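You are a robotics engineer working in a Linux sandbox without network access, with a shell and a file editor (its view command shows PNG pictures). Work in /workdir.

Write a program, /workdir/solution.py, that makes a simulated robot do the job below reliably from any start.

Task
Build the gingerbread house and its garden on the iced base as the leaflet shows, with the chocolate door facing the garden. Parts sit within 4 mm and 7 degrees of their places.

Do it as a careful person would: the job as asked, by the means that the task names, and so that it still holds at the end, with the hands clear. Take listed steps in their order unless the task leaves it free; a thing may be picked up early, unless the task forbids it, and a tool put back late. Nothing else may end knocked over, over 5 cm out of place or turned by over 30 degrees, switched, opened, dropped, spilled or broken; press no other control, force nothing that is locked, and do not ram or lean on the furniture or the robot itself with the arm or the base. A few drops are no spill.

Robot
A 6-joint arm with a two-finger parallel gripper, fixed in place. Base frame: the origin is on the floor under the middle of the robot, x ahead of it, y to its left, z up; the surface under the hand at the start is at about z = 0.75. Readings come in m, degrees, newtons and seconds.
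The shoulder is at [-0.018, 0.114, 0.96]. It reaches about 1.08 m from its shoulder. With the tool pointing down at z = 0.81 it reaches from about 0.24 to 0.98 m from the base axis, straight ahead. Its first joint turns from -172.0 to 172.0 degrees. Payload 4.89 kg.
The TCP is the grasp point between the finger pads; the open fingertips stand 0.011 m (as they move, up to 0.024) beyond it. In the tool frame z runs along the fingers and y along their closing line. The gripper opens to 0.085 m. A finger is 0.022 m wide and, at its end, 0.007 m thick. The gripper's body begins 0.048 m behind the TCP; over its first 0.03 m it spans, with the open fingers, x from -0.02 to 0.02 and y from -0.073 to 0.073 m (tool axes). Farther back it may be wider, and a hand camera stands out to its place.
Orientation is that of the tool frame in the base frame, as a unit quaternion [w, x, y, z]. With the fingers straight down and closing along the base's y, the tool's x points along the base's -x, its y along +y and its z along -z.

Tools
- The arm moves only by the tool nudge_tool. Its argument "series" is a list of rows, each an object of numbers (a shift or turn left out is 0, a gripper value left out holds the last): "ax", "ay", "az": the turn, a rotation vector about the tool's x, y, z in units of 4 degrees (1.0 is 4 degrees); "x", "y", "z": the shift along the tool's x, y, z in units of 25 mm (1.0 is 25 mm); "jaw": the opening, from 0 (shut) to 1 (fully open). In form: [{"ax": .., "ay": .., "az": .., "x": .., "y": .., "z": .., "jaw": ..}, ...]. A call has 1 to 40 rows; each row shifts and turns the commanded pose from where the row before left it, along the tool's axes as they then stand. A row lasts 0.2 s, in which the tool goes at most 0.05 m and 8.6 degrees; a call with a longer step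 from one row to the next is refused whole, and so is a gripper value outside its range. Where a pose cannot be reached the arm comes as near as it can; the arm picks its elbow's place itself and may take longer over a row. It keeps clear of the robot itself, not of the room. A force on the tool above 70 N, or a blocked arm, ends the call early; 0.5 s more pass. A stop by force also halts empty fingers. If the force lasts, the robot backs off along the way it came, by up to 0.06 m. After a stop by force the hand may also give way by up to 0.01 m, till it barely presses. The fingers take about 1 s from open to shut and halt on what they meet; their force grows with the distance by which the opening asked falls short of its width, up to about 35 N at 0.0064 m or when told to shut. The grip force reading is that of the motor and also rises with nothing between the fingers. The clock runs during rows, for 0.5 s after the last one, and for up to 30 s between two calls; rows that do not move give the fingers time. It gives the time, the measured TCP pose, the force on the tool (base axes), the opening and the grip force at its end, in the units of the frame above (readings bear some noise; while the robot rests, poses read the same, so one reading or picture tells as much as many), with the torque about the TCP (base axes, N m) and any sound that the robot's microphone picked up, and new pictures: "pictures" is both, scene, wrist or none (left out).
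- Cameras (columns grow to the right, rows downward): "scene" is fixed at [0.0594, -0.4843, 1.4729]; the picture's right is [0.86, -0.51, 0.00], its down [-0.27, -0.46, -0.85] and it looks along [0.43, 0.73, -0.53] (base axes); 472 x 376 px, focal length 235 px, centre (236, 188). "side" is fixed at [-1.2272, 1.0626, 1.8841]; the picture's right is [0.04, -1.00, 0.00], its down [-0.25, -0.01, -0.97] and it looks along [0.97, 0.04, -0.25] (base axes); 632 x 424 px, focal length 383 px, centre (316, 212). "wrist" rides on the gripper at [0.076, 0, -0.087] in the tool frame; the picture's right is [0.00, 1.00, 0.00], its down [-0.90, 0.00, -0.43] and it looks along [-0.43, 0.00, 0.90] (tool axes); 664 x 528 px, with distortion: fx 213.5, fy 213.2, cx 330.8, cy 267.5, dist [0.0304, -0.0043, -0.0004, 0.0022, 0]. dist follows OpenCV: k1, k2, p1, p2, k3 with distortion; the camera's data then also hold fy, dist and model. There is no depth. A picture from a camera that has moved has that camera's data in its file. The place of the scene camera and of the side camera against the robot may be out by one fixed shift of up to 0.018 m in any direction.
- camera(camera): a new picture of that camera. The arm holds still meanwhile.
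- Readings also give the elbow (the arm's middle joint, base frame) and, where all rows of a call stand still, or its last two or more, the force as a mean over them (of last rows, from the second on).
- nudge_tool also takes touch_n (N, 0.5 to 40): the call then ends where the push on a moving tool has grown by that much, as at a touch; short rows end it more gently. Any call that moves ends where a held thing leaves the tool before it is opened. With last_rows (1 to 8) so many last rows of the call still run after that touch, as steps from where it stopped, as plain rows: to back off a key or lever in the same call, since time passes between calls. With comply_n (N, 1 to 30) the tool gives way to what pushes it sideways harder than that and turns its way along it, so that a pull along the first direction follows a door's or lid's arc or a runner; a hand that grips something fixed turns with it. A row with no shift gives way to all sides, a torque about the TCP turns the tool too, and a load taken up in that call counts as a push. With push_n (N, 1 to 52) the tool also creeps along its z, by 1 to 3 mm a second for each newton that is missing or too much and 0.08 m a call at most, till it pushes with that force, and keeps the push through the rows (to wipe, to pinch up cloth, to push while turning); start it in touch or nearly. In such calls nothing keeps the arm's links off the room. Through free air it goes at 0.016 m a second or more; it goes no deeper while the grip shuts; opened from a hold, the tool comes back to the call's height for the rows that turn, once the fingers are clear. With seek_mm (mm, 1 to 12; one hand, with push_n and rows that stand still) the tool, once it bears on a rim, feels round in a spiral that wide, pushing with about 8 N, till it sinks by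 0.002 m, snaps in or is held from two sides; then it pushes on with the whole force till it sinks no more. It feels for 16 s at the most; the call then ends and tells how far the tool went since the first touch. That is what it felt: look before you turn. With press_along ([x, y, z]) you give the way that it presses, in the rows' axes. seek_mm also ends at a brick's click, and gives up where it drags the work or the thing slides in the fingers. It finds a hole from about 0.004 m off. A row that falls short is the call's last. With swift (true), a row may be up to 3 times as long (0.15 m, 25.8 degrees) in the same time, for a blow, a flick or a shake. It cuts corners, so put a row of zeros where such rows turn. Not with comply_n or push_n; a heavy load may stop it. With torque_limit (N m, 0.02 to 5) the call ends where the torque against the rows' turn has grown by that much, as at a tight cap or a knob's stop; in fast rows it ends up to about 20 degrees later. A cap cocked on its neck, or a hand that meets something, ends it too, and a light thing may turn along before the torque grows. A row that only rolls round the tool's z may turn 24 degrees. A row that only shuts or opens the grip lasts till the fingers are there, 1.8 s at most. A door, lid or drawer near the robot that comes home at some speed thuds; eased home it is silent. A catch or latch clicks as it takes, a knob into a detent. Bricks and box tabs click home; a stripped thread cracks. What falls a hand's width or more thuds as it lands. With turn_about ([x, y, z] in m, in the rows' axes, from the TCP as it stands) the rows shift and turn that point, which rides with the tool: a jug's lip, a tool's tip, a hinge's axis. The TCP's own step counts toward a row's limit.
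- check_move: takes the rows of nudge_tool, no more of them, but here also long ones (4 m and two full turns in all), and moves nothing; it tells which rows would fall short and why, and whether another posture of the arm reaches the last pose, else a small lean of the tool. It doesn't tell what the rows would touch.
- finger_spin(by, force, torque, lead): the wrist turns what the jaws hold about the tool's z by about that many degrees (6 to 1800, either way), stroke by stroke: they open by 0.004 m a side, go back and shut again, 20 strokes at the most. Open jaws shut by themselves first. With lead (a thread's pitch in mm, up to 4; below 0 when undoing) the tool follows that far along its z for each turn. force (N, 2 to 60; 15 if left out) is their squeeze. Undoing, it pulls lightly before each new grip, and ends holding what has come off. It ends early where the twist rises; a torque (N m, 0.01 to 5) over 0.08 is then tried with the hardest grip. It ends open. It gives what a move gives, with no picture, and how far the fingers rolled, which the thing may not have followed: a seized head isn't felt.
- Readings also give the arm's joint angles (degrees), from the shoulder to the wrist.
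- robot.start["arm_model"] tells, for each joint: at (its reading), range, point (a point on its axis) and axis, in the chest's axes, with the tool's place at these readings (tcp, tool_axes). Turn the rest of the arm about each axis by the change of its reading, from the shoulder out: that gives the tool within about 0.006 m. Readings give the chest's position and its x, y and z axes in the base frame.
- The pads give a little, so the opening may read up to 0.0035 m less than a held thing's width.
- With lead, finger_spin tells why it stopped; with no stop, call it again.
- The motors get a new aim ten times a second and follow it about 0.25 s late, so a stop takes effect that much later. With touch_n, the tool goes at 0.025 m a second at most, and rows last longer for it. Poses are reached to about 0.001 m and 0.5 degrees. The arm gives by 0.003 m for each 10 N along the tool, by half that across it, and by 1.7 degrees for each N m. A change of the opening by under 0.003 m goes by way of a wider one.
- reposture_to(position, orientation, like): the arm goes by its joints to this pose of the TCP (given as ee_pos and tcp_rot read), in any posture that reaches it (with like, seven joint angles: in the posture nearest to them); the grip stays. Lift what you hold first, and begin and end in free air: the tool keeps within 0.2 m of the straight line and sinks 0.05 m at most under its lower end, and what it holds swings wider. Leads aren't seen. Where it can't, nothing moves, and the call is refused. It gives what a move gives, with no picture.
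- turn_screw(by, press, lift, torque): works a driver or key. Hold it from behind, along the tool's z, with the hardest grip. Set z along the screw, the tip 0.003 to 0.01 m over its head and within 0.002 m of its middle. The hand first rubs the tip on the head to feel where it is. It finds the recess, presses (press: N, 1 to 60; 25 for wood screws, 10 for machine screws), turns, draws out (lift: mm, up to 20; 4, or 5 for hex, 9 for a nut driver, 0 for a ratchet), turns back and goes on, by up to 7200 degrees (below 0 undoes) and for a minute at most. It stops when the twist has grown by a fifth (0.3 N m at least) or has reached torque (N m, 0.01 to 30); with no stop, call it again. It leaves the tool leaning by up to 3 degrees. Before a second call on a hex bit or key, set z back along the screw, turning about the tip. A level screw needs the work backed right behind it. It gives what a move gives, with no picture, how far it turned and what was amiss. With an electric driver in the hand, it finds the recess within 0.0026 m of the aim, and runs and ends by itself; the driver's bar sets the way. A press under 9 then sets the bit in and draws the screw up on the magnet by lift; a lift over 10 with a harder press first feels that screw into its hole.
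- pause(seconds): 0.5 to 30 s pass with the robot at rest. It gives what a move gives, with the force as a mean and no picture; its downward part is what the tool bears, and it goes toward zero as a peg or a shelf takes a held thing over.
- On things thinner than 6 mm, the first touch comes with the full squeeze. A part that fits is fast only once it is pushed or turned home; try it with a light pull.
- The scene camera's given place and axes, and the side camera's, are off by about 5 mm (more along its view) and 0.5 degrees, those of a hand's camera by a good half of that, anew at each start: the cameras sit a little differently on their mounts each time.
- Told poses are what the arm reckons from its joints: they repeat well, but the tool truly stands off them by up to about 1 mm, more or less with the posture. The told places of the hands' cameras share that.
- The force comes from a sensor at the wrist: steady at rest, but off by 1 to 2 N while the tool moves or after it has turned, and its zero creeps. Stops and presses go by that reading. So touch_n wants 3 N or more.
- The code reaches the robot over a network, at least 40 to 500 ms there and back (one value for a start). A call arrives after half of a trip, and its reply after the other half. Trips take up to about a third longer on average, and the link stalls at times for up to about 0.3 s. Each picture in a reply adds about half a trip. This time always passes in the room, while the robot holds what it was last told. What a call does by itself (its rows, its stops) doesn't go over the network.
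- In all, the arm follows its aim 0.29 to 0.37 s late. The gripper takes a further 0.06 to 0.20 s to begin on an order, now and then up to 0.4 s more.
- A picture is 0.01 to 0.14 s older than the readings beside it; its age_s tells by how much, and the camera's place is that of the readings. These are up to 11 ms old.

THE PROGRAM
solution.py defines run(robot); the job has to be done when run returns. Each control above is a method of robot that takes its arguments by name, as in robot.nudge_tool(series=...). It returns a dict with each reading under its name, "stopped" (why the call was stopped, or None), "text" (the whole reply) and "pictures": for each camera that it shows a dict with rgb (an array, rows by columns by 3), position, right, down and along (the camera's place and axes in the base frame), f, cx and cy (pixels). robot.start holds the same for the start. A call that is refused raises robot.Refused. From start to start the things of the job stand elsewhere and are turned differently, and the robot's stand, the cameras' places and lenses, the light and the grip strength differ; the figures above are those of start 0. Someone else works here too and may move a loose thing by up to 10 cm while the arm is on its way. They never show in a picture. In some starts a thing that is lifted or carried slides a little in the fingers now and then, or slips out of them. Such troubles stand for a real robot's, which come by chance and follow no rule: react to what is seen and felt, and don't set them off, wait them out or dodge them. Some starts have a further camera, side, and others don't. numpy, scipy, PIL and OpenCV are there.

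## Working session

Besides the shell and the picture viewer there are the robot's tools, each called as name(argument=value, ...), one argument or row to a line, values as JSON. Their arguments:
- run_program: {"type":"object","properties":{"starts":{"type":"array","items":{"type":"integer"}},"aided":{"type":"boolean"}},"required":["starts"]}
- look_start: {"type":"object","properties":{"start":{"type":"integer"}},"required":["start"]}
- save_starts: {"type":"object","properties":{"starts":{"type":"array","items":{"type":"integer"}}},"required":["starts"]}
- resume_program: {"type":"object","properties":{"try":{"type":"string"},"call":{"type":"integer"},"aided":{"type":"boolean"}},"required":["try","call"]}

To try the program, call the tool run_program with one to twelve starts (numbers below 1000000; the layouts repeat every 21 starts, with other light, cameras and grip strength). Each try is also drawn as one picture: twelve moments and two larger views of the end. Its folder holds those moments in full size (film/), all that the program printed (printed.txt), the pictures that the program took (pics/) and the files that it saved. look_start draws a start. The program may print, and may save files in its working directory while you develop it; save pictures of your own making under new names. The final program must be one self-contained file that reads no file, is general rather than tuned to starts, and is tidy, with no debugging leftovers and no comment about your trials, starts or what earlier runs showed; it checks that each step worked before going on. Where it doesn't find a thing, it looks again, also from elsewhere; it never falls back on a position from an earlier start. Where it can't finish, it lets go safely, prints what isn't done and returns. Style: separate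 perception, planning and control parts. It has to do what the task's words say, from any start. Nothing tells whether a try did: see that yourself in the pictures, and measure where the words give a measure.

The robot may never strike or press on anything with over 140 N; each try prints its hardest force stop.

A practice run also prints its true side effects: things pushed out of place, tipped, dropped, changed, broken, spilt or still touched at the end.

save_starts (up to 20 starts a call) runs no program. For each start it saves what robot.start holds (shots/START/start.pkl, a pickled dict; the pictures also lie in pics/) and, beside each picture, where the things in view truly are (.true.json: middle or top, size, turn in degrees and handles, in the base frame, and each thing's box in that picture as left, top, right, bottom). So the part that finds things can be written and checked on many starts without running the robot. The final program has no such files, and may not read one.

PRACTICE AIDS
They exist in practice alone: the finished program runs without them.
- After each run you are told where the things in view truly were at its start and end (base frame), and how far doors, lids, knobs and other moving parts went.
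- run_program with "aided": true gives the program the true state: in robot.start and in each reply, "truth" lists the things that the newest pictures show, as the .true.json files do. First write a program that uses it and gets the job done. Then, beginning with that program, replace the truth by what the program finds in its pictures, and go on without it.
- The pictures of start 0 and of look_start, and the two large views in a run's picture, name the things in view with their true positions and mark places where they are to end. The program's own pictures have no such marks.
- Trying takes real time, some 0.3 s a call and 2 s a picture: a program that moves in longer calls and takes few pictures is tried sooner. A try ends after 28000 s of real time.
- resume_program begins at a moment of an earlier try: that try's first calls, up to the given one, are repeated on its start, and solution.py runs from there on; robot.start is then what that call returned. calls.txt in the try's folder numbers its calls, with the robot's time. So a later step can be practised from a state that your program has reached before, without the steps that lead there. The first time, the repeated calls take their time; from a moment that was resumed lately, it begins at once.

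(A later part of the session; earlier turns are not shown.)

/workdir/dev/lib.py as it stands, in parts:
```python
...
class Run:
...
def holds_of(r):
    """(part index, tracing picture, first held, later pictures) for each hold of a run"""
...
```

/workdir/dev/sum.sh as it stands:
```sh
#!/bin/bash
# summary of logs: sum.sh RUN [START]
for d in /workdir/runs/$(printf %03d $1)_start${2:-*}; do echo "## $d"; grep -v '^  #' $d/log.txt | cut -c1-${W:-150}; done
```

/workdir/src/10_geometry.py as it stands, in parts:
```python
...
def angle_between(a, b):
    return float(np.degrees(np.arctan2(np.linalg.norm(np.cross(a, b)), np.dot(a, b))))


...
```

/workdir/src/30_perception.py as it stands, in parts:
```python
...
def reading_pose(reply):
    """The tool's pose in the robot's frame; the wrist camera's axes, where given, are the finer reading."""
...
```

View /tmp/a.png

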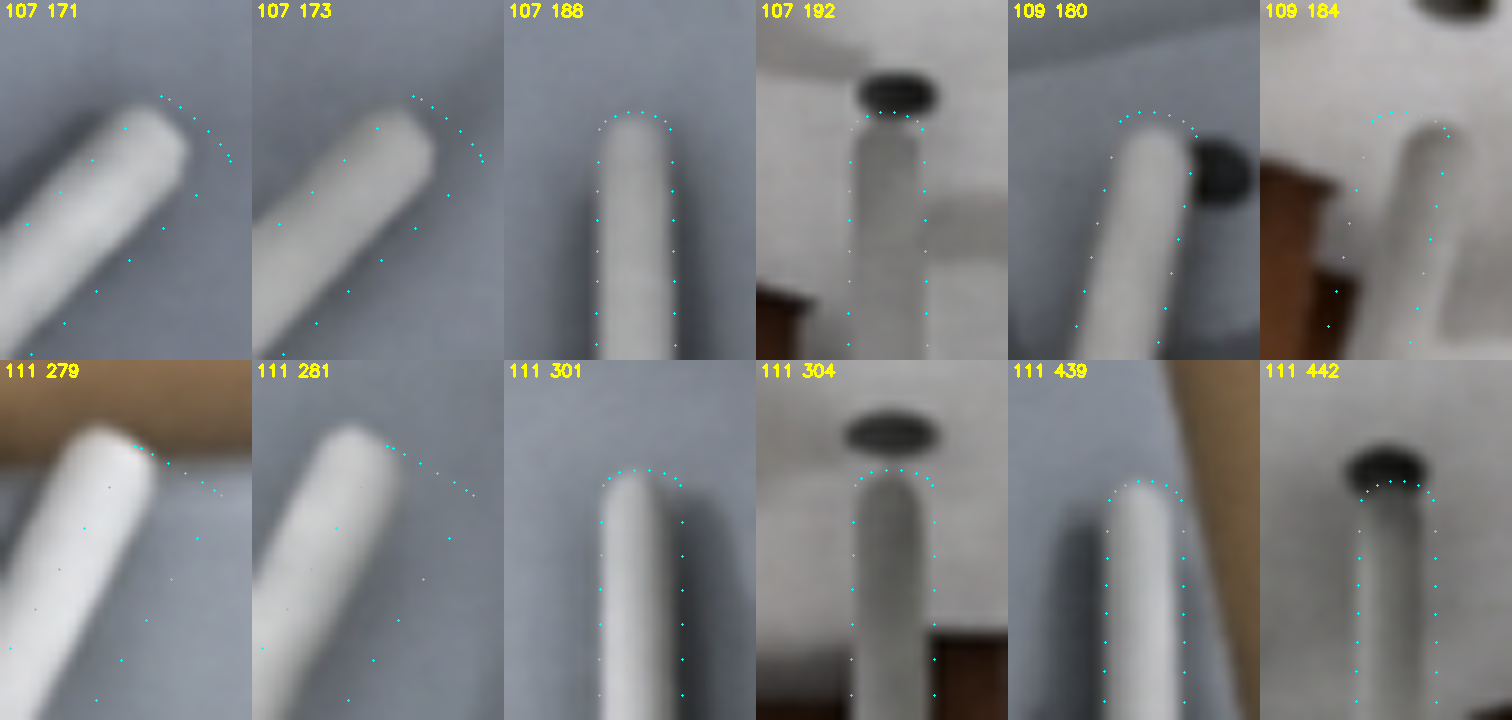

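```bash
cd /workdir/dev && cat > /tmp/t.py <<'E'
from lib import *
r=Run(25,106)
for i,n0,held,ns in holds_of(r):
    print(n0,ns[:1],ns[-1:],'w',r.calls[n0]['width'],'g',r.calls[n0]['gripper_force'],'lean %.0f'%angle_between(reading_pose(r.calls[n0])[:3,2],[0,0,-1]),[(n,r.calls[n]['gripper_force']) for n in ns])
print([(n,[l for l in c['text'].split('\n') if 'crash' in l or 'thud' in l or 'crack' in l]) for n,c in r.calls.items() if any(w in c['text'] for w in('crash','thud','crack'))])
print(max((c['gripper_force'],n) for n,c in r.calls.items()), max((np.linalg.norm(c['wrist_force']),n) for n,c in r.calls.items()))
E
python3 - < /tmp/t.py | cut -c1-250;  W=175 ./sum.sh 25 106 | grep -v -e register -e align | sed 's/  */ /g' | tail -n +43 | head -40;  W=175 ./sum.sh 25 108 | sed 's/  */ /g' | tail -n 22 | cut -c1-170
```

```text
16 [17] [25] w 0.0076 g 9.6 lean 0 [(17, 9.4), (19, 9.7), (25, 9.4)]
32 [33] [45] w 0.0076 g 8.3 lean 0 [(33, 8.0), (35, 8.3), (42, 8.0), (43, 8.2), (45, 8.5)]
62 [63] [67] w 0.0076 g 7.5 lean 0 [(63, 7.2), (65, 8.1), (67, 8.0)]
77 [78] [80] w 0.0068 g 20.4 lean 0 [(78, 20.4), (80, 0.1)]
92 [93] [113] w 0.0072 g 7.7 lean 0 [(93, 7.4), (95, 6.7), (110, 6.9), (111, 6.8), (113, 6.4)]
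123 [124] [135] w 0.0072 g 8.5 lean 0 [(124, 8.6), (126, 8.5), (132, 8.6), (133, 8.6), (135, 8.3)]
146 [147] [164] w 0.0068 g 21.1 lean 0 [(147, 21.0), (149, 20.8), (161, 21.1), (162, 20.8), (164, 20.5)]
178 [179] [181] w 0.0072 g 6.7 lean 0 [(179, 6.4), (181, 0.1)]
193 [194] [198] w 0.0072 g 5.9 lean 0 [(194, 6.3), (196, 6.0), (198, 5.9)]
212 [213] [215] w 0.0072 g 7.9 lean 0 [(213, 7.8), (215, 0.1)]
249 [250] [252] w 0.0703 g 6.0 lean 48 [(250, 5.0), (252, 5.3)]
305 [306] [307] w 0.0703 g 5.1 lean 53 [(306, 5.2), (307, 5.3)]
[]
(22.8, 334) (np.float64(6.738694235532578), 341)
 follow 0.85 [ 0.78 0.00 -1.38 0.00 0.98 -0.00] 0.85 3.098
 follow 0.1 [ 0.81 0.00 -2.24 -0.00 5.14 -0.00] 0.92 10.389
 seated [ 5.94 -0.10 8.04 -0.07 -5.13 0.18] [ 5.69 0.09 13.49 6.18 -0.29 2.59]
 follow 0.85 [-0.78 -0.00 -0.37 0.00 1.47 -0.00] 0.92 2.254
trouble: it slid in the fingers
 follow 0.92 [-1.00 -0.00 -0.10 0.00 1.22 -0.00] 0.85 1.583
fit wall [-203.82 60.82 -18.00 0.00 -0.00 -91.00] [-1.80 0.40 -0.00 -0.00 -0.00 -0.38] 0.756 grip 1 0.02 0.104 None
 follow 0.8 [-0.01 -0.00 0.20 0.00 -0.08 -0.00] 0.8 0.299
 follow 0.87 [ 0.04 0.00 0.02 0.00 -0.06 -0.00] 0.87 0.091
 follow 0.36 [-0.23 0.00 -0.15 0.00 1.21 -0.00] 0.87 1.879
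 seated [ 1.57 0.55 10.62 -0.16 -1.11 0.30] [ 1.55 0.87 11.81 1.58 0.22 9.44]
 follow 0.87 [ 0.05 0.00 0.01 0.00 0.00 -0.00] 0.87 0.062
trouble: it slid in the fingers
 follow 0.73 [-0.04 0.00 0.04 0.00 0.05 0.00] 0.73 0.093
fit wall [-203.69 60.58 -18.00 0.00 -0.00 -91.42] [ 0.24 0.14 0.00 0.00 0.00 -0.42] 0.8 grip 1 0.02 0.1 None
 follow 0.93 [-0.06 0.00 -0.03 -0.00 0.02 0.00] 0.93 0.062
 follow 0.0 [-2.62 -0.00 -0.58 -0.00 -1.34 -0.00] 0.0 4.643
trouble: it slipped out of the fingers
search wall [-214.05 56.57 0.00] [-204.07 57.82 -18.00 0.00 -0.00 87.98] 0.771
fit wall [-204.05 58.84 -18.00 0.00 -0.00 88.23] [ 1.03 0.02 -0.00 0.00 0.00 0.25] 0.794 grip 0 0.02 0.089 None
 follow 1.0 [ 0.01 -0.00 -0.03 0.00 -0.05 -0.00] 1.0 0.091
 follow 0.64 [ 0.39 0.00 -0.73 -0.00 0.54 -0.00] 0.93 1.665
trouble: it slid in the fingers
 follow 0.64 [-0.41 0.00 0.73 0.00 -0.57 -0.00] 0.93 1.724
fit wall [-204.14 58.88 -18.00 0.00 0.00 87.63] [ 0.03 0.09 -0.00 -0.00 0.00 -0.60] 0.762 grip 0 0.02 0.091 None
 follow 0.94 [-0.04 -0.00 0.02 -0.00 0.04 0.00] 0.94 0.058
 follow 0.41 [-7.34 0.00 -0.22 -0.00 2.98 -0.00] 0.71 5.229
trouble: it slipped out of the fingers
search wall [-110.67 45.20 0.00] [-144.78 53.75 4.00 -68.89 69.89 -69.89] 0.908
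fit wall [-145.29 54.00 4.00 -68.84 69.97 -69.97] [-0.24 0.00 -0.52 0.00 0.11 0.00] 0.929 grip 85 0.085 13.102 [ -53.50 -140.00 44.50 -0.00 -90.00 -0.00]
 follow 0.15 [-6.48 -0.00 7.20 0.00 5.97 -0.00] 0.64 11.846
 follow 0.08 [-6.38 -0.00 1.28 0.01 -2.02 -0.01] 0.55 9.07
fit wall [ -51.02 -139.97 44.50 -0.75 -90.00 -0.75] [-0.00 0.03 -2.48 -0.96 -0.00 -0.00] 0.235 grip 10 0.02 13.889 [ -30.00 -165.00 -18.00 0.00 0.00 0.00]
trouble: it is not where it was
search wall [ -85.37 -198.02 0.00] [ -52.50 -192.95 -15.55 -58.63 -75.17 57.90] 0.909
fit wall [ -52.40 -193.08 -15.68 -58.69 -75.04 57.70] [-0.16 0.10 -0.10 -0.03 0.21 -0.06] 0.76 grip 80 0.085 13.104 [ -66.50 -165.00 44.50 0.00 90.00 0.00]
 follow 0.79 [ 0.02 -0.00 -0.01 -0.00 -0.01 0.01] 0.79 0.032
 follow 0.79 [-0.06 0.00 0.04 -0.01 -0.25 0.01] 0.78 0.412
fit wall [ -66.01 -164.51 44.50 -0.19 90.00 0.19] [ 0.00 0.49 0.49 -0.24 -0.00 0.00] 0.633 grip 58 0.02 13.889 [ -30.00 -165.00 -18.00 0.00 0.00 0.00]
trouble: the fingers did not get hold of it
fit wall [-36.27 -92.59 1.72 -84.10 -35.69 34.27] [-2.24 0.34 0.25 0.02 0.04 -0.10] 0.78 grip 92 0.085 13.389 [ 175.81 -114.19 44.50 35.18 -84.92 35.18]
trouble: the fingers did not get hold of it
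fit wall [-32.10 -90.25 1.94 -84.24 -35.87 34.95] [ 4.61 -0.13 -1.27 -0.11 -0.52 0.39] 0.921 grip 102 0.085 13.392 [ 124.19 -165.81 44.50 -35.18 84.92 35.18]
fit wall [-32.22 -89.93 2.09 -84.34 -36.11 35.01] [ 0.15 -0.15 0.31 -0.17 -0.18 -0.05] 0.868 grip 102 0.085 13.386 [ 124.19 -165.81 44.50 -35.18 84.92 35.18]
trouble: the fingers did not get hold of it
fit wall [-35.92 -92.44 1.51 -84.40 -36.04 35.23] [-4.39 0.52 0.88 -0.01 -0.09 0.20] 0.716 grip 158 0.085 14.382 [ 175.81 -114.19 44.50 35.18 -84.92 35.18]
fit wall [-36.25 -92.63 0.99 -84.60 -35.92 35.31] [-0.37 0.51 0.10 -0.12 0.04 0.19] 0.681 grip 158 0.085 14.381 [ 175.81 -114.19 44.50 35.18 -84.92 35.18]
trouble: the fingers did not get hold of it
fit wall [-33.88 -89.83 1.98 -84.31 -36.03 34.96] [ 3.66 -0.97 0.27 0.18 0.12 -0.39] 0.822 grip 168 0.085 14.382 [ 124.19 -165.81 44.50 -35.18 84.92 35.18]
trouble: the fingers did not get hold of it
fit wall [-33.52 -90.84 4.00 -84.94 -35.11 35.11] [-0.43 -2.03 -0.96 -0.21 0.56 0.81] 0.837 grip 172 0.085 14.385 [ -66.50 -140.00 44.50 0.00 90.00 0.00]
trouble: the fingers did not get hold of it
fit wall [-34.23 -93.54 4.00 -84.83 -35.49 35.49] [-2.41 0.00 -1.40 0.00 -0.50 -0.00] 0.707 grip 71 0.085 14.61 [ 124.19 -165.81 44.50 -35.18 84.92 35.18]
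trouble: the fingers did not get hold of it
fit wall [-33.55 -94.97 4.00 -85.01 -34.89 34.89] [-0.54 -0.00 -1.49 -0.00 0.77 -0.00] 0.681 grip 67 0.085 14.616 [ -66.50 -140.00 44.50 0.00 90.00 0.00]
trouble: the fingers did not get hold of it
fit wall [-34.88 -94.45 4.00 -85.16 -34.35 34.35] [-0.58 0.00 1.30 0.00 0.70 0.00] 0.756 grip 93 0.085 14.607 [ 124.19 -165.81 44.50 -35.18 84.92 35.18]
trouble: the fingers did not get hold of it
fit wall [-35.75 -93.80 4.00 -85.31 -33.84 33.84] [-0.18 -0.00 1.07 0.00 0.66 -0.00] 0.699 grip 89 0.085 14.599 [ -66.50 -140.00 44.50 0.00 90.00 0.00]
trouble: the fingers did not get hold of it
TROUBLE it would not go into its place
real time 1075.139 cpu 124.426 3.13.15 (main, Aug 5 2026, 12:25:43) [GCC 15.3.0]
```

```bash
cd /workdir; wc -l src/*; cat src/00* src/10_geometry.py src/20_kit.py
```

```text
  249 src/10_geometry.py
  235 src/20_kit.py
  237 src/30_perception.py
  261 src/35_parts.py
  249 src/40_planning.py
   97 src/50_control.py
  281 src/60_job.py
   43 src/90_debug.py
 1652 total
"""Builds the gingerbread house and its garden on the iced base.

Parts: geometry, kit model, perception, planning, control, job.
Poses are 4x4 matrices, lengths are metres and angles degrees.  The kit frame has its origin in the
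middle of the iced top, z up, and the garden on its -y side.
"""
from dataclasses import dataclass, field, replace
from functools import cached_property, lru_cache
from itertools import pairwise, product

import cv2
import numpy as np
from scipy.ndimage import binary_fill_holes, gaussian_filter1d, maximum_filter1d
from scipy.optimize import least_squares
from scipy.spatial.transform import Rotation

MM = 0.001


# ======================================================================================== geometry

def shift(x=0.0, y=0.0, z=0.0):
    T = np.eye(4)
    T[:3, 3] = x, y, z
    return T


def turn(x=0.0, y=0.0, z=0.0):
    """The pose that turns by this rotation vector."""
    T = np.eye(4)
    T[:3, :3] = cv2.Rodrigues(np.radians([x, y, z]))[0]
    return T


def step(v):
    """The pose for six numbers: a shift in millimetres and a rotation vector."""
    return shift(*np.multiply(v[:3], MM)) @ turn(*v[3:])


def steps(rows):
    """The poses for many such rows at once."""
    poses = np.tile(np.eye(4), (len(rows), 1, 1))
    poses[:, :3, :3] = Rotation.from_rotvec(rows[:, 3:], degrees=True).as_matrix()
    poses[:, :3, 3] = rows[:, :3] * MM
    return poses


def rotvec(T):
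    return Rotation.from_matrix(T[:3, :3]).as_rotvec(degrees=True)


def inv(T):
    return np.linalg.inv(T)


def apply(T, points):
    """The points as one pose, or each of a stack of poses, places them."""
    return np.asarray(points) @ T[..., :3, :3].swapaxes(-1, -2) + (T[:3, 3] if T.ndim == 2 else T[:, None, :3, 3])


def unit(v):
    return v / (np.linalg.norm(v, axis=-1, keepdims=True) + 1e-12)


def wrap(angle, around=0.0):
    return (angle - around + 180.0) % 360.0 - 180.0 + around


def bearing(v):
    return float(np.degrees(np.arctan2(v[1], v[0])))


def swing(a, b):
    """The shortest turn that takes direction a to direction b."""
    axis = np.cross(a, b) + [1e-9, 0, 0]
    return turn(*axis / np.linalg.norm(axis) * angle_between(a, b))


def angle_between(a, b):
    return float(np.degrees(np.arctan2(np.linalg.norm(np.cross(a, b)), np.dot(a, b))))


def apart(a, b):
    """How far two poses are from each other: distance and angle."""
    return np.linalg.norm(a[:3, 3] - b[:3, 3]), np.linalg.norm(rotvec(inv(a) @ b))


def cross2(a, b):
    return a[..., 0] * b[..., 1] - a[..., 1] * b[..., 0]


def grid(*axes):
    """Every combination of the values, one to a row."""
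    return np.stack(np.meshgrid(*axes, indexing="ij"), -1).reshape(-1, len(axes))


def between(a, b, count):
    return a + (b - a) * np.arange(1, count + 1)[:, None] / (count + 1)


class Prism:
    """An outline (x, z) drawn out from y = near to y = far, all in millimetres, set at `frame`."""

    def __init__(self, outline, near, far, frame=np.eye(4)):
        corners = np.array(outline, float) * MM
        if cross2(corners, np.roll(corners, -1, 0)).sum() < 0:
            corners = corners[::-1]
        self.corners, self.sides = corners, np.roll(corners, -1, 0) - corners
        self.near, self.far = near * MM, far * MM
        self.frame, self.into = frame, inv(frame)
        self.vertices = self.lift(corners, [self.near, self.far])

    def lift(self, flat, depths):
        return apply(self.frame, np.vstack([np.insert(flat, 1, y, axis=1) for y in depths]))

    def covers(self, q):
        """Whether the points (x, z) lie within the outline."""
        a, d = self.corners - q[:, None], self.sides
        straddles = (a[..., 1] > 0) != (a[..., 1] + d[:, 1] > 0)
        return (straddles & (cross2(a, d) * d[:, 1] > 0)).sum(1) % 2 == 1

    def blocks(self, points, eye):
        """Whether the prism lies between each point and the eye."""
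        p = apply(self.into, points)
        d = apply(self.into, eye) - p
        t = (np.array([self.near, self.far]) - p[:, 1:2]) / (d[:, 1:2] + 1e-12)
        t0, t1 = np.maximum(t.min(1), 0), np.minimum(t.max(1), 1)
        start, way = (p + t0[:, None] * d)[:, ::2], ((t1 - t0)[:, None] * d)[:, None, ::2]
        a = self.corners - start[:, None]
        det = cross2(way, self.sides) + 1e-18
        s, u = cross2(a, self.sides) / det, cross2(a, way) / det
        return (t1 > t0) & (((s > 0) & (s < 1) & (u >= 0) & (u < 1)).any(1) | self.covers(start))

    def skin(self, spacing=3 * MM):
        """Points all over the surface."""
        cover = lambda a, b: np.linspace(a, b, int(np.linalg.norm(b - a) / spacing) + 2)
        rim = np.vstack([cover(a, a + side) for a, side in zip(self.corners, self.sides)])
        face = grid(*map(cover, self.corners.min(0), self.corners.max(0)))
        return np.vstack([self.lift(rim, cover(self.near, self.far)),
                          self.lift(face[self.covers(face)], [self.near, self.far])])

    def patches(self, spacing):
        """Patches that cover the surface: their middles, and their normals times their areas."""
        spread = lambda a, b: np.linspace(a, b, 2 * int(np.linalg.norm(b - a) / spacing) + 3)[1::2]
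        face = grid(*map(spread, self.corners.min(0), self.corners.max(0)))
        face, area = face[self.covers(face)], cross2(self.corners, self.sides).sum() / 2
        pieces = [(self.lift(face, [y]), [0, side * area, 0]) for y, side in ((self.near, -1), (self.far, 1))]
        pieces += [(self.lift(spread(a, a + (x, z)), spread(self.near, self.far)), np.multiply([z, 0, -x], self.far - self.near))
                   for a, (x, z) in zip(self.corners, self.sides)]
        return np.array([(point, self.frame[:3, :3] @ normal / len(points)) for points, normal in pieces for point in points])

    @cached_property
    def edges(self):
        """Samples on the edges: points, directions, and the normals of the two faces that meet there."""
        n = len(self.corners)
        normals = np.insert(unit(self.sides[:, ::-1] * [1, -1]), 1, 0, axis=1) @ self.frame[:3, :3].T
        near, far, axis = self.vertices[:n], self.vertices[n:], self.frame[:3, 1]
        rows = []
        for i in range(n):
            for a, b, other, least in ((near[i], near[(i + 1) % n], -axis, 1), (far[i], far[(i + 1) % n], axis, 1),
                                       (near[i], far[i], normals[i - 1], 4)):
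                count = max(least, int(np.linalg.norm(b - a) / (3 * MM)))
                rows += [(point, unit(b - a), normals[i], other) for point in between(a, b, count)]
        return np.array(rows).transpose(1, 0, 2)

    def contours(self, eye, grazing):
        """The edge samples that face the eye: points, directions, outward normals, and which are on the rim."""
        points, along, first, second = self.edges
        a, b = ((unit(eye - points) * normal).sum(1) for normal in (first, second))
        rim = (a > 0) != (b > 0)
        keep = rim | ((np.minimum(a, b) > grazing) & ((first * second).sum(1) < 0.8))
        return points[keep], along[keep], unit(first + second)[keep], rim[keep]


class Ball:
    """A ball around the origin, with the methods of a prism."""

    def __init__(self, diameter):
        self.radius = diameter / 2 * MM
        self.vertices = self.skin(self.radius / 2)

    def blocks(self, points, eye):
        way = unit(eye - points)
        t = -(points * way).sum(1)
        return (t > 0) & (np.linalg.norm(points + t[:, None] * way, axis=1) < self.radius)

    def skin(self, spacing=3 * MM):
        count = int(4 * np.pi * (self.radius / spacing) ** 2)
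        z, angle = np.linspace(-1, 1, count), np.arange(count) * np.pi * (3 - np.sqrt(5))
        return self.radius * np.c_[np.sqrt(1 - z * z) * np.cos(angle), np.sqrt(1 - z * z) * np.sin(angle), z]

    def contours(self, eye, grazing):
        sine, facing = self.radius / np.linalg.norm(eye), swing([0, 0, 1], unit(eye))
        out = apply(facing, np.insert(np.array(ring(0, 0, 2, 48)) * np.sqrt(1 - sine ** 2), 2, sine, axis=1))
        return self.radius * out, unit(np.cross(eye, out)), out, np.ones(len(out), bool)


class Shape:
    """A rigid thing made of prisms and balls; the `rough` ones are too inexact to give contours."""

    def __init__(self, *exact, rough=()):
        self.exact, self.solids = exact, [*exact, *rough]

    @cached_property
    def skin(self):
        return np.vstack([solid.skin() for solid in self.solids])

    @cached_property
    def middle(self):
        return shift(*(self.skin.min(0) + self.skin.max(0)) / 2)

    @cached_property
    def size(self):
        return np.ptp(self.skin, axis=0).max()

    def contours(self, eye, grazing=0.2):
        return [np.concatenate(column) for column in zip(*(solid.contours(eye, grazing) for solid in self.exact))]


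class Tracing(Shape):
    """Contour samples as one picture showed them; they hold as long as the point of view changes little."""

    def __init__(self, columns):
        super().__init__()
        self.columns = columns

    def contours(self, eye, grazing=None):
        return self.columns


LYING = np.eye(4)[[0, 2, 1, 3]]      # frame of a prism with outline (x, y), drawn along z
SIDEWAYS = np.eye(4)[[1, 0, 2, 3]]   # frame of a prism with outline (y, z), drawn along x


def mirrored(half):
    return list(half) + [(-x, z) for x, z in reversed(half) if x]


def oblong(x, y, width, length):
    return [(x + i * width / 2, y + j * length / 2) for i, j in ((-1, -1), (1, -1), (1, 1), (-1, 1))]


def ring(x, y, diameter, count=24):
    angles = np.arange(count) * 2 * np.pi / count
    return [(x + diameter / 2 * np.cos(a), y + diameter / 2 * np.sin(a)) for a in angles]


def block(x, y, width, length, bottom, top):
    return Prism(oblong(x, y, width, length), bottom, top, LYING)


# ======================================================================================== the hand

FULL_OPENING = 0.085
CAMERA_BODY = Shape(Prism([(37, -145), (37, -120), (62, -92), (91, -78), (106, -112)], -18, 18))
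WRIST_JOINT, WRIST_LENGTH = Ball(130).skin(8 * MM), 0.242
DOWN = turn(y=180)


def hand(x, y, z, heading, lean=0.0):
    """A tool pose.  The camera looks toward `heading`; `lean` swings the fingers that way."""
    return shift(x, y, z) @ turn(z=heading) @ turn(y=-lean) @ DOWN


def heading_of(tool):
    return bearing(-(inv(swing([0, 0, -1], tool[:3, 2])) @ tool)[:3, 0])


def withdrawn(tool, distance):
    """The tool pose from which the fingers come to a grip, and to which they leave it."""
    return shift(z=distance) @ tool if abs(tool[2, 1]) < 0.1 else tool @ shift(z=-distance)


def fingertip(opening):
    """How far the fingertips stand beyond the TCP."""
    return np.sqrt(0.0575 ** 2 - (opening / 2 - 0.0057) ** 2) - 0.033


@lru_cache(None)
def gripper(opening):
    """The gripper's shape in the tool frame."""
    h, t = opening / 2 / MM, fingertip(opening) / MM
    knuckle = np.interp(opening, [0, 0.04, 0.085], [55, 61, 62]), np.interp(opening, [0, 0.085], [-63, -87])
    finger = [(h, t), (h + 8, t), (h + 14, t - 22), (h + 15, t - 37), (h, t - 37)]
    joint = [(h, t - 37), (h + 20, t - 37), (h + 32, t - 47), (knuckle[0] + 7, knuckle[1] + 3),
             (knuckle[0] + 5, knuckle[1] - 7), (20, -90), (7, -78), (h, t - 50)]
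    link = [(h + 1, t - 40), (h + 14, t - 40), (20, -78), (7, -78)]
    prisms = [Prism(ring(0, 0, 78, 12), -190, -66, LYING), block(0, 0, 38, 36, -66, -50),
              block(-48, 0, 21, 44, -135, -85)]
    for side in (-1, 1):
        for outline, half in ((finger, 11), (joint, 14), (link, 19.5)):
            prisms.append(Prism([(side * y, z) for y, z in outline], -half, half, SIDEWAYS))
    return Shape(*prisms)


@dataclass(frozen=True)
class Pinch:
    """How the fingers close on a part.  Lengths are in millimetres."""
    width: float         # of the part there
    loosest: float       # the opening to ask for first
    tightest: float      # the least that may be asked without crushing it
    firm: float          # the grip force, in newtons, that holds it well

    def opening(self, play):
        return round(min((self.width + play) * MM, FULL_OPENING), 4)


@dataclass(eq=False)
class Grip:
    """A way to hold a part."""
    tool: np.ndarray     # in the part's frame
    pinch: Pinch
    cost: float
    final: bool          # whether the part can be set into its place with it


def grip_at(frame, pinch, heading, lean=0, aside=0, depth=0, cost=0.0, final=False):
    """The grip from the frame's +z side whose fingertips end `depth` millimetres past its origin."""
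    reach = shift(aside * MM, 0, depth * MM - fingertip(pinch.width * MM))
    return Grip(frame @ hand(0, 0, 0, heading, lean) @ reach, pinch, cost, final)


# ======================================================================================= kit model

BASE_HEIGHT = 0.776                      # of the iced top over the floor, roughly
BOARD, TABLE = -18 * MM, -26 * MM        # in the kit frame
ROOM_WALL = 0.44                         # its x in the kit frame
PITCH = 38.0                             # of the roof
BALL_RADIUS, STICK = 12 * MM, 50 * MM    # of a cake pop; the stick is counted from the ball's middle

BASE = Shape(block(0, 0, 240, 250, -18, 0))
BASE_SLOTS = [oblong(side * x, y, width, length) for side in (-1, 1)
              for x, y, width, length in ((43, 40, 9.1, 126.6), (86, -50, 21.6, 9.1), (62, -103, 61.6, 9.1))]
BASE_HOLES = [ring(side * 36, -58, 6.8, 8) for side in (-1, 1)]
BASE_PATH = [ring(0, -28 - 24 * k, 15.9, 16) for k in range(4)]
RACKS = -180, -225, -275, -325, 180, 225, 275, 320
SOCKETS = np.array([(220, -50, -16), (280, -50, -16), (-36, -58, -12), (36, -58, -12)]) * MM
FIXTURES = Shape(block(250, -50, 100, 28, -18, -4),
                 *[block(x, y, 8, 6, -18, -4) for x in (205, 295) for y in (-139, -121)],
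                 *[block(x + side * 7, 55, 5, 50, -18, -7) for x in RACKS for side in (-1, 1)])
LEAFLET = Shape(Prism([(158, -26), (250, 245), (420, 245), (420, -26)], -300, 300, SIDEWAYS))

UPRIGHT, POP_LYING = np.eye(4), turn(y=-79.6)
FLAT, ON_END = [turn(x=90), turn(x=-90)], [turn(y=90), turn(y=-90)]


@dataclass(eq=False)
class Kind:
    """A kind of part.  Lengths are in millimetres."""
    name: str
    shape: Shape
    tint: tuple          # its shares of red and green under white light
    grips: list
    stances: list        # how it can rest on a level surface
    lead_in: float       # the way that it goes into its place
    foot: tuple          # a point that has to meet its place exactly, and so has its mirror image
    stray: tuple = (4, 2, 0.5, 0.3, 0.3, 1.5)    # how it may be off where it stands: shifts and turns in its own axes
    slide: tuple = (4, 0.05, 4, 0.05, 5, 0.05)   # how it may move in the fingers, in the tool's axes

    @property
    def feet(self):
        return np.multiply(self.foot, [[1, 1, 1], [-1, -1, 1]]) * MM


def on_slope(down, up):
    """The point of a gable that is `down` its slope from the apex and `up` off that slope."""
    c, s = np.cos(np.radians(PITCH)), np.sin(np.radians(PITCH))
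    return down * c + up * s, 101 - down * s + up * c


def plate(name, half_outline, tint, faces, tips, edges, stances=(), **more):
    """A flat biscuit.  It is set into its place by its faces, with the fingertips at height `tips`.  Fallen over, it
    is taken by its `edges`, each given as a point (x, z), the closing line's angle to z there, and the pinch."""
    shape = Shape(Prism(mirrored(half_outline), -4, 4))
    grips = [grip_at(shift(z=tips * MM), faces, heading, final=True) for heading in (0, 180)]
    for way, depth, heading in grid(np.arange(0, 360, 22.5), (30, 20), (0, 180)):
        frame = shape.middle @ turn(y=way)
        points = apply(inv(frame), shape.skin)
        rim = points[np.abs(points[:, 0]) < 11 * MM, 2].max() / MM
        grips.append(grip_at(frame, faces, heading, depth=depth - rim, cost=7 - depth / 5))
    for rank, ((x, z), way, pinch) in enumerate(edges):
        for face, side, lean, bite, heading in grid((0, 180), (1, -1)[:1 + bool(x)], (-48, -38, 0, 38, 48), (6.3, 4.8, 3.3), (0, 180)):
            if bite > 4 or not lean:
                frame = turn(z=face) @ shift(side * x * MM, 0, z * MM) @ turn(y=side * way) @ turn(x=90) @ shift(z=(4 - bite) * MM)
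                grips.append(grip_at(frame, pinch, heading, lean, -11 * np.sign(lean), cost=1 + rank + 4 * (6.3 - bite)))
    return Kind(name, shape, tint, grips, [UPRIGHT, *stances, *FLAT], **more)


def pop_grips(pinch):
    """Grips on the ball.  A lying pop has to be taken aslant from behind, so that it can be stood up."""
    lying = inv(POP_LYING)
    return [*[grip_at(lying, pinch, 180 + off, lean, 4, 7.5, abs(off) / 14 + abs(lean + 42) / 10, True)
              for off, lean in grid((-24, -12, 0, 12, 24), (-36, -44, -52))],
            *[grip_at(lying, pinch, heading + off, 0, aside, 9, abs(off) / 12 + abs(aside) / 2)
              for heading, off, aside in grid((0, 180), range(-45, 46, 15), (-6, 0, 6))],
            *[grip_at(UPRIGHT, pinch, heading, 0, 0, 9, final=True) for heading in range(0, 360, 30)]]


GINGER = 0.51, 0.305
STURDY, FRAIL = Pinch(8, 4.5, 4.5, 4), Pinch(8, 7.3, 7.3, 1.6)
WALL = plate("wall", [(61, 0), (62.5, 1.5), (62.5, 73), (50, 73), (47.7, 70), (47.7, 38), (38.3, 38), (38.3, 70), (36, 73)],
             GINGER, STURDY, 55, [((x, 36.5), 0, Pinch(73, 70.5, 68.5, 7)) for x in (24, 0, 56)], ON_END,
             lead_in=12, foot=(61, 0, 0))
GABLE = plate("gable", [(36, 0), (38.3, 3), (38.3, 28), (47.7, 28), (47.7, 3), (50, 0), (62.5, 0), (62.5, 52.2),
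                        on_slope(53.6, 0), on_slope(53.6, 8), on_slope(51, 11), on_slope(43, 11), on_slope(40.4, 8),
                        on_slope(40.4, 0), (0, 101)],
              GINGER, STURDY, 75, [(on_slope(47, 7.5), 90 + PITCH, Pinch(13.3, 10, 9, 8))], lead_in=62, foot=(43, 0, 0))
TREE = plate("tree", [(10, 0), (10, 18), (26, 18), (13, 39.5), (20, 39.5), (8, 60), (14, 60), (0, 82)],
             (0.25, 0.475), FRAIL, 55,
             [((0, z), 90, Pinch(width, width - 1, width - 3, 2.5)) for z, width in ((39.5, 40), (60, 28), (18, 52))],
             lead_in=12, foot=(10, 0, 0))
FENCE = plate("fence", [(28.5, 0), (30, 1.5), (30, 38.5), (24, 45), (18, 38.5), (18, 28), (14, 28), (14, 38.5), (8, 45),
                        (2, 38.5), (2, 28)],
              (0.445, 0.355), FRAIL, 25,
              [((0, 27), 90, Pinch(60, 59, 57, 2.5)), ((0, 14), 90, Pinch(60, 59, 57, 2.5)),
               *[((x, 22.5), 0, Pinch(45, 44, 42, 2.5)) for x in (0, 16)]], lead_in=12, foot=(29, 0, 0))
PLATES = WALL, GABLE, TREE, FENCE
ROOF = Kind("roof panel", Shape(block(0, 0, 92, 136, 0, 8), rough=[Prism(ring(0, 0, 22, 12), 8, 28, LYING)]), GINGER,
            [grip_at(shift(z=11 * MM), Pinch(22, 19, 19, 3), heading, final=heading % 180 == 90)
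             for heading in range(0, 360, 45)],
            [UPRIGHT], lead_in=11, foot=(0, 43, 0), stray=(4, 4, 0.7, 0.3, 0.3, 3), slide=(3, 0.5, 3, 2, 5, 5))
CANDY = Kind("candy stick", Shape(Prism(ring(0, 0, 12), -65, 65)), (0.6, 0.19),
             [grip_at(shift(y=along * MM), Pinch(12, 10.3, 9.9, 1.5), heading, depth=2.5, cost=abs(along) / 8,
                      final=abs(along) <= 30) for along, heading in grid((0, -15, 15, -30, 30, -55, 55), (90, 270))],
             [UPRIGHT], lead_in=4, foot=(0, 20, -6), stray=(4, 4, 0.7, 0.3, 0.01, 3), slide=(6, 0.2, 3, 0.01, 5, 0.5))
POP = Kind("cake pop", Shape(Ball(24), Prism(ring(0, 0, 6, 16), -50, -11, LYING)), (0.42, 0.26),
           pop_grips(Pinch(23.2, 22.3, 20.7, 0.9)), [POP_LYING], lead_in=12, foot=(0, 0, -50),
           stray=(1.5, 1.5, 0.6, 2, 2, 0.01), slide=(4, 0.3, 4, 0.01, 0.01, 0.01))
BALL = replace(POP, shape=Shape(POP.shape.solids[0]))


def stands(pose):
    return angle_between(pose[:3, 2], [0, 0, 1]) < 3


def settled(kind, pose):
    """A pose as seen, evened out by what is known of how such a part rests."""
    if kind is POP:
        socket = min(SOCKETS, key=lambda socket: np.linalg.norm(pose[:3, 3] - socket))
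        if np.linalg.norm(pose[:3, 3] - socket - [0, 0, STICK]) < 10 * MM:
            return shift(*socket) @ swing([0, 0, 1], pose[:3, 3] - socket) @ shift(z=STICK)
        pose = pose @ turn(z=bearing(pose[2]))
    if kind is CANDY:
        pose = pose @ turn(y=bearing(pose[2, [2, 0]]))
    middle = shift(*(pose @ kind.shape.middle)[:3, 3])
    for stance in kind.stances:
        up = pose[:3, :3] @ stance[2, :3]
        even = middle @ swing(up, [0, 0, 1]) @ inv(middle) @ pose
        gap = min(apply(even, kind.shape.skin)[:, 2].min() - np.array([TABLE, BOARD, 0]), key=abs)
        if angle_between(up, [0, 0, 1]) < 4 and abs(gap) < 1.5 * MM:
            return shift(z=-gap) @ even
    return pose


@dataclass(eq=False)
class Part:
    """A part, where it is thought to be, and the poses on the base in which it would sit right."""
    kind: Kind
    pose: np.ndarray
    seats: list
    missing: bool = False        # then its pose only tells where to look first
    seated: bool = False
    tries: int = 0               # to get it into its place
    failed: list = field(default_factory=list)   # the grips that did not hold it


def leaflet():
    """The parts in the order of building.  Their first poses only tell where to look for them."""
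    def at(x, y, z, yaw=0):
        return shift(x * MM, y * MM, z * MM) @ turn(z=yaw)

    def spun(seat, count=2):
        return [seat @ turn(z=360 * k / count) for k in range(count)]

    racks, sides = iter(at(x, 55, -18, 90) for x in RACKS), (1, -1)
    eave, height = on_slope(47, 0)
    return [*[Part(WALL, next(racks), spun(at(43 * side, 40, -12, 90))) for side in sides],
            Part(GABLE, next(racks), [at(0, -3, 0)]), Part(GABLE, next(racks), spun(at(0, 83, 0))),
            *[Part(ROOF, at(x, -110, -18), spun(at(eave * side, 40, height) @ turn(y=PITCH * side)))
              for x, side in zip((-195, -320), sides)],
            Part(CANDY, at(250, -130, -6, 90), spun(at(0, 40, 109.5))),
            *[Part(TREE, next(racks), spun(at(-86 * side, -50, -12))) for side in sides],
            *[Part(POP, at(200, -100, 0), spun(at(-36 * side, -58, 38), 24), missing=True) for side in sides],
            *[Part(FENCE, next(racks), spun(at(-62 * side, -103, -12))) for side in sides]]cat: 'src/00*': No such file or directory
```

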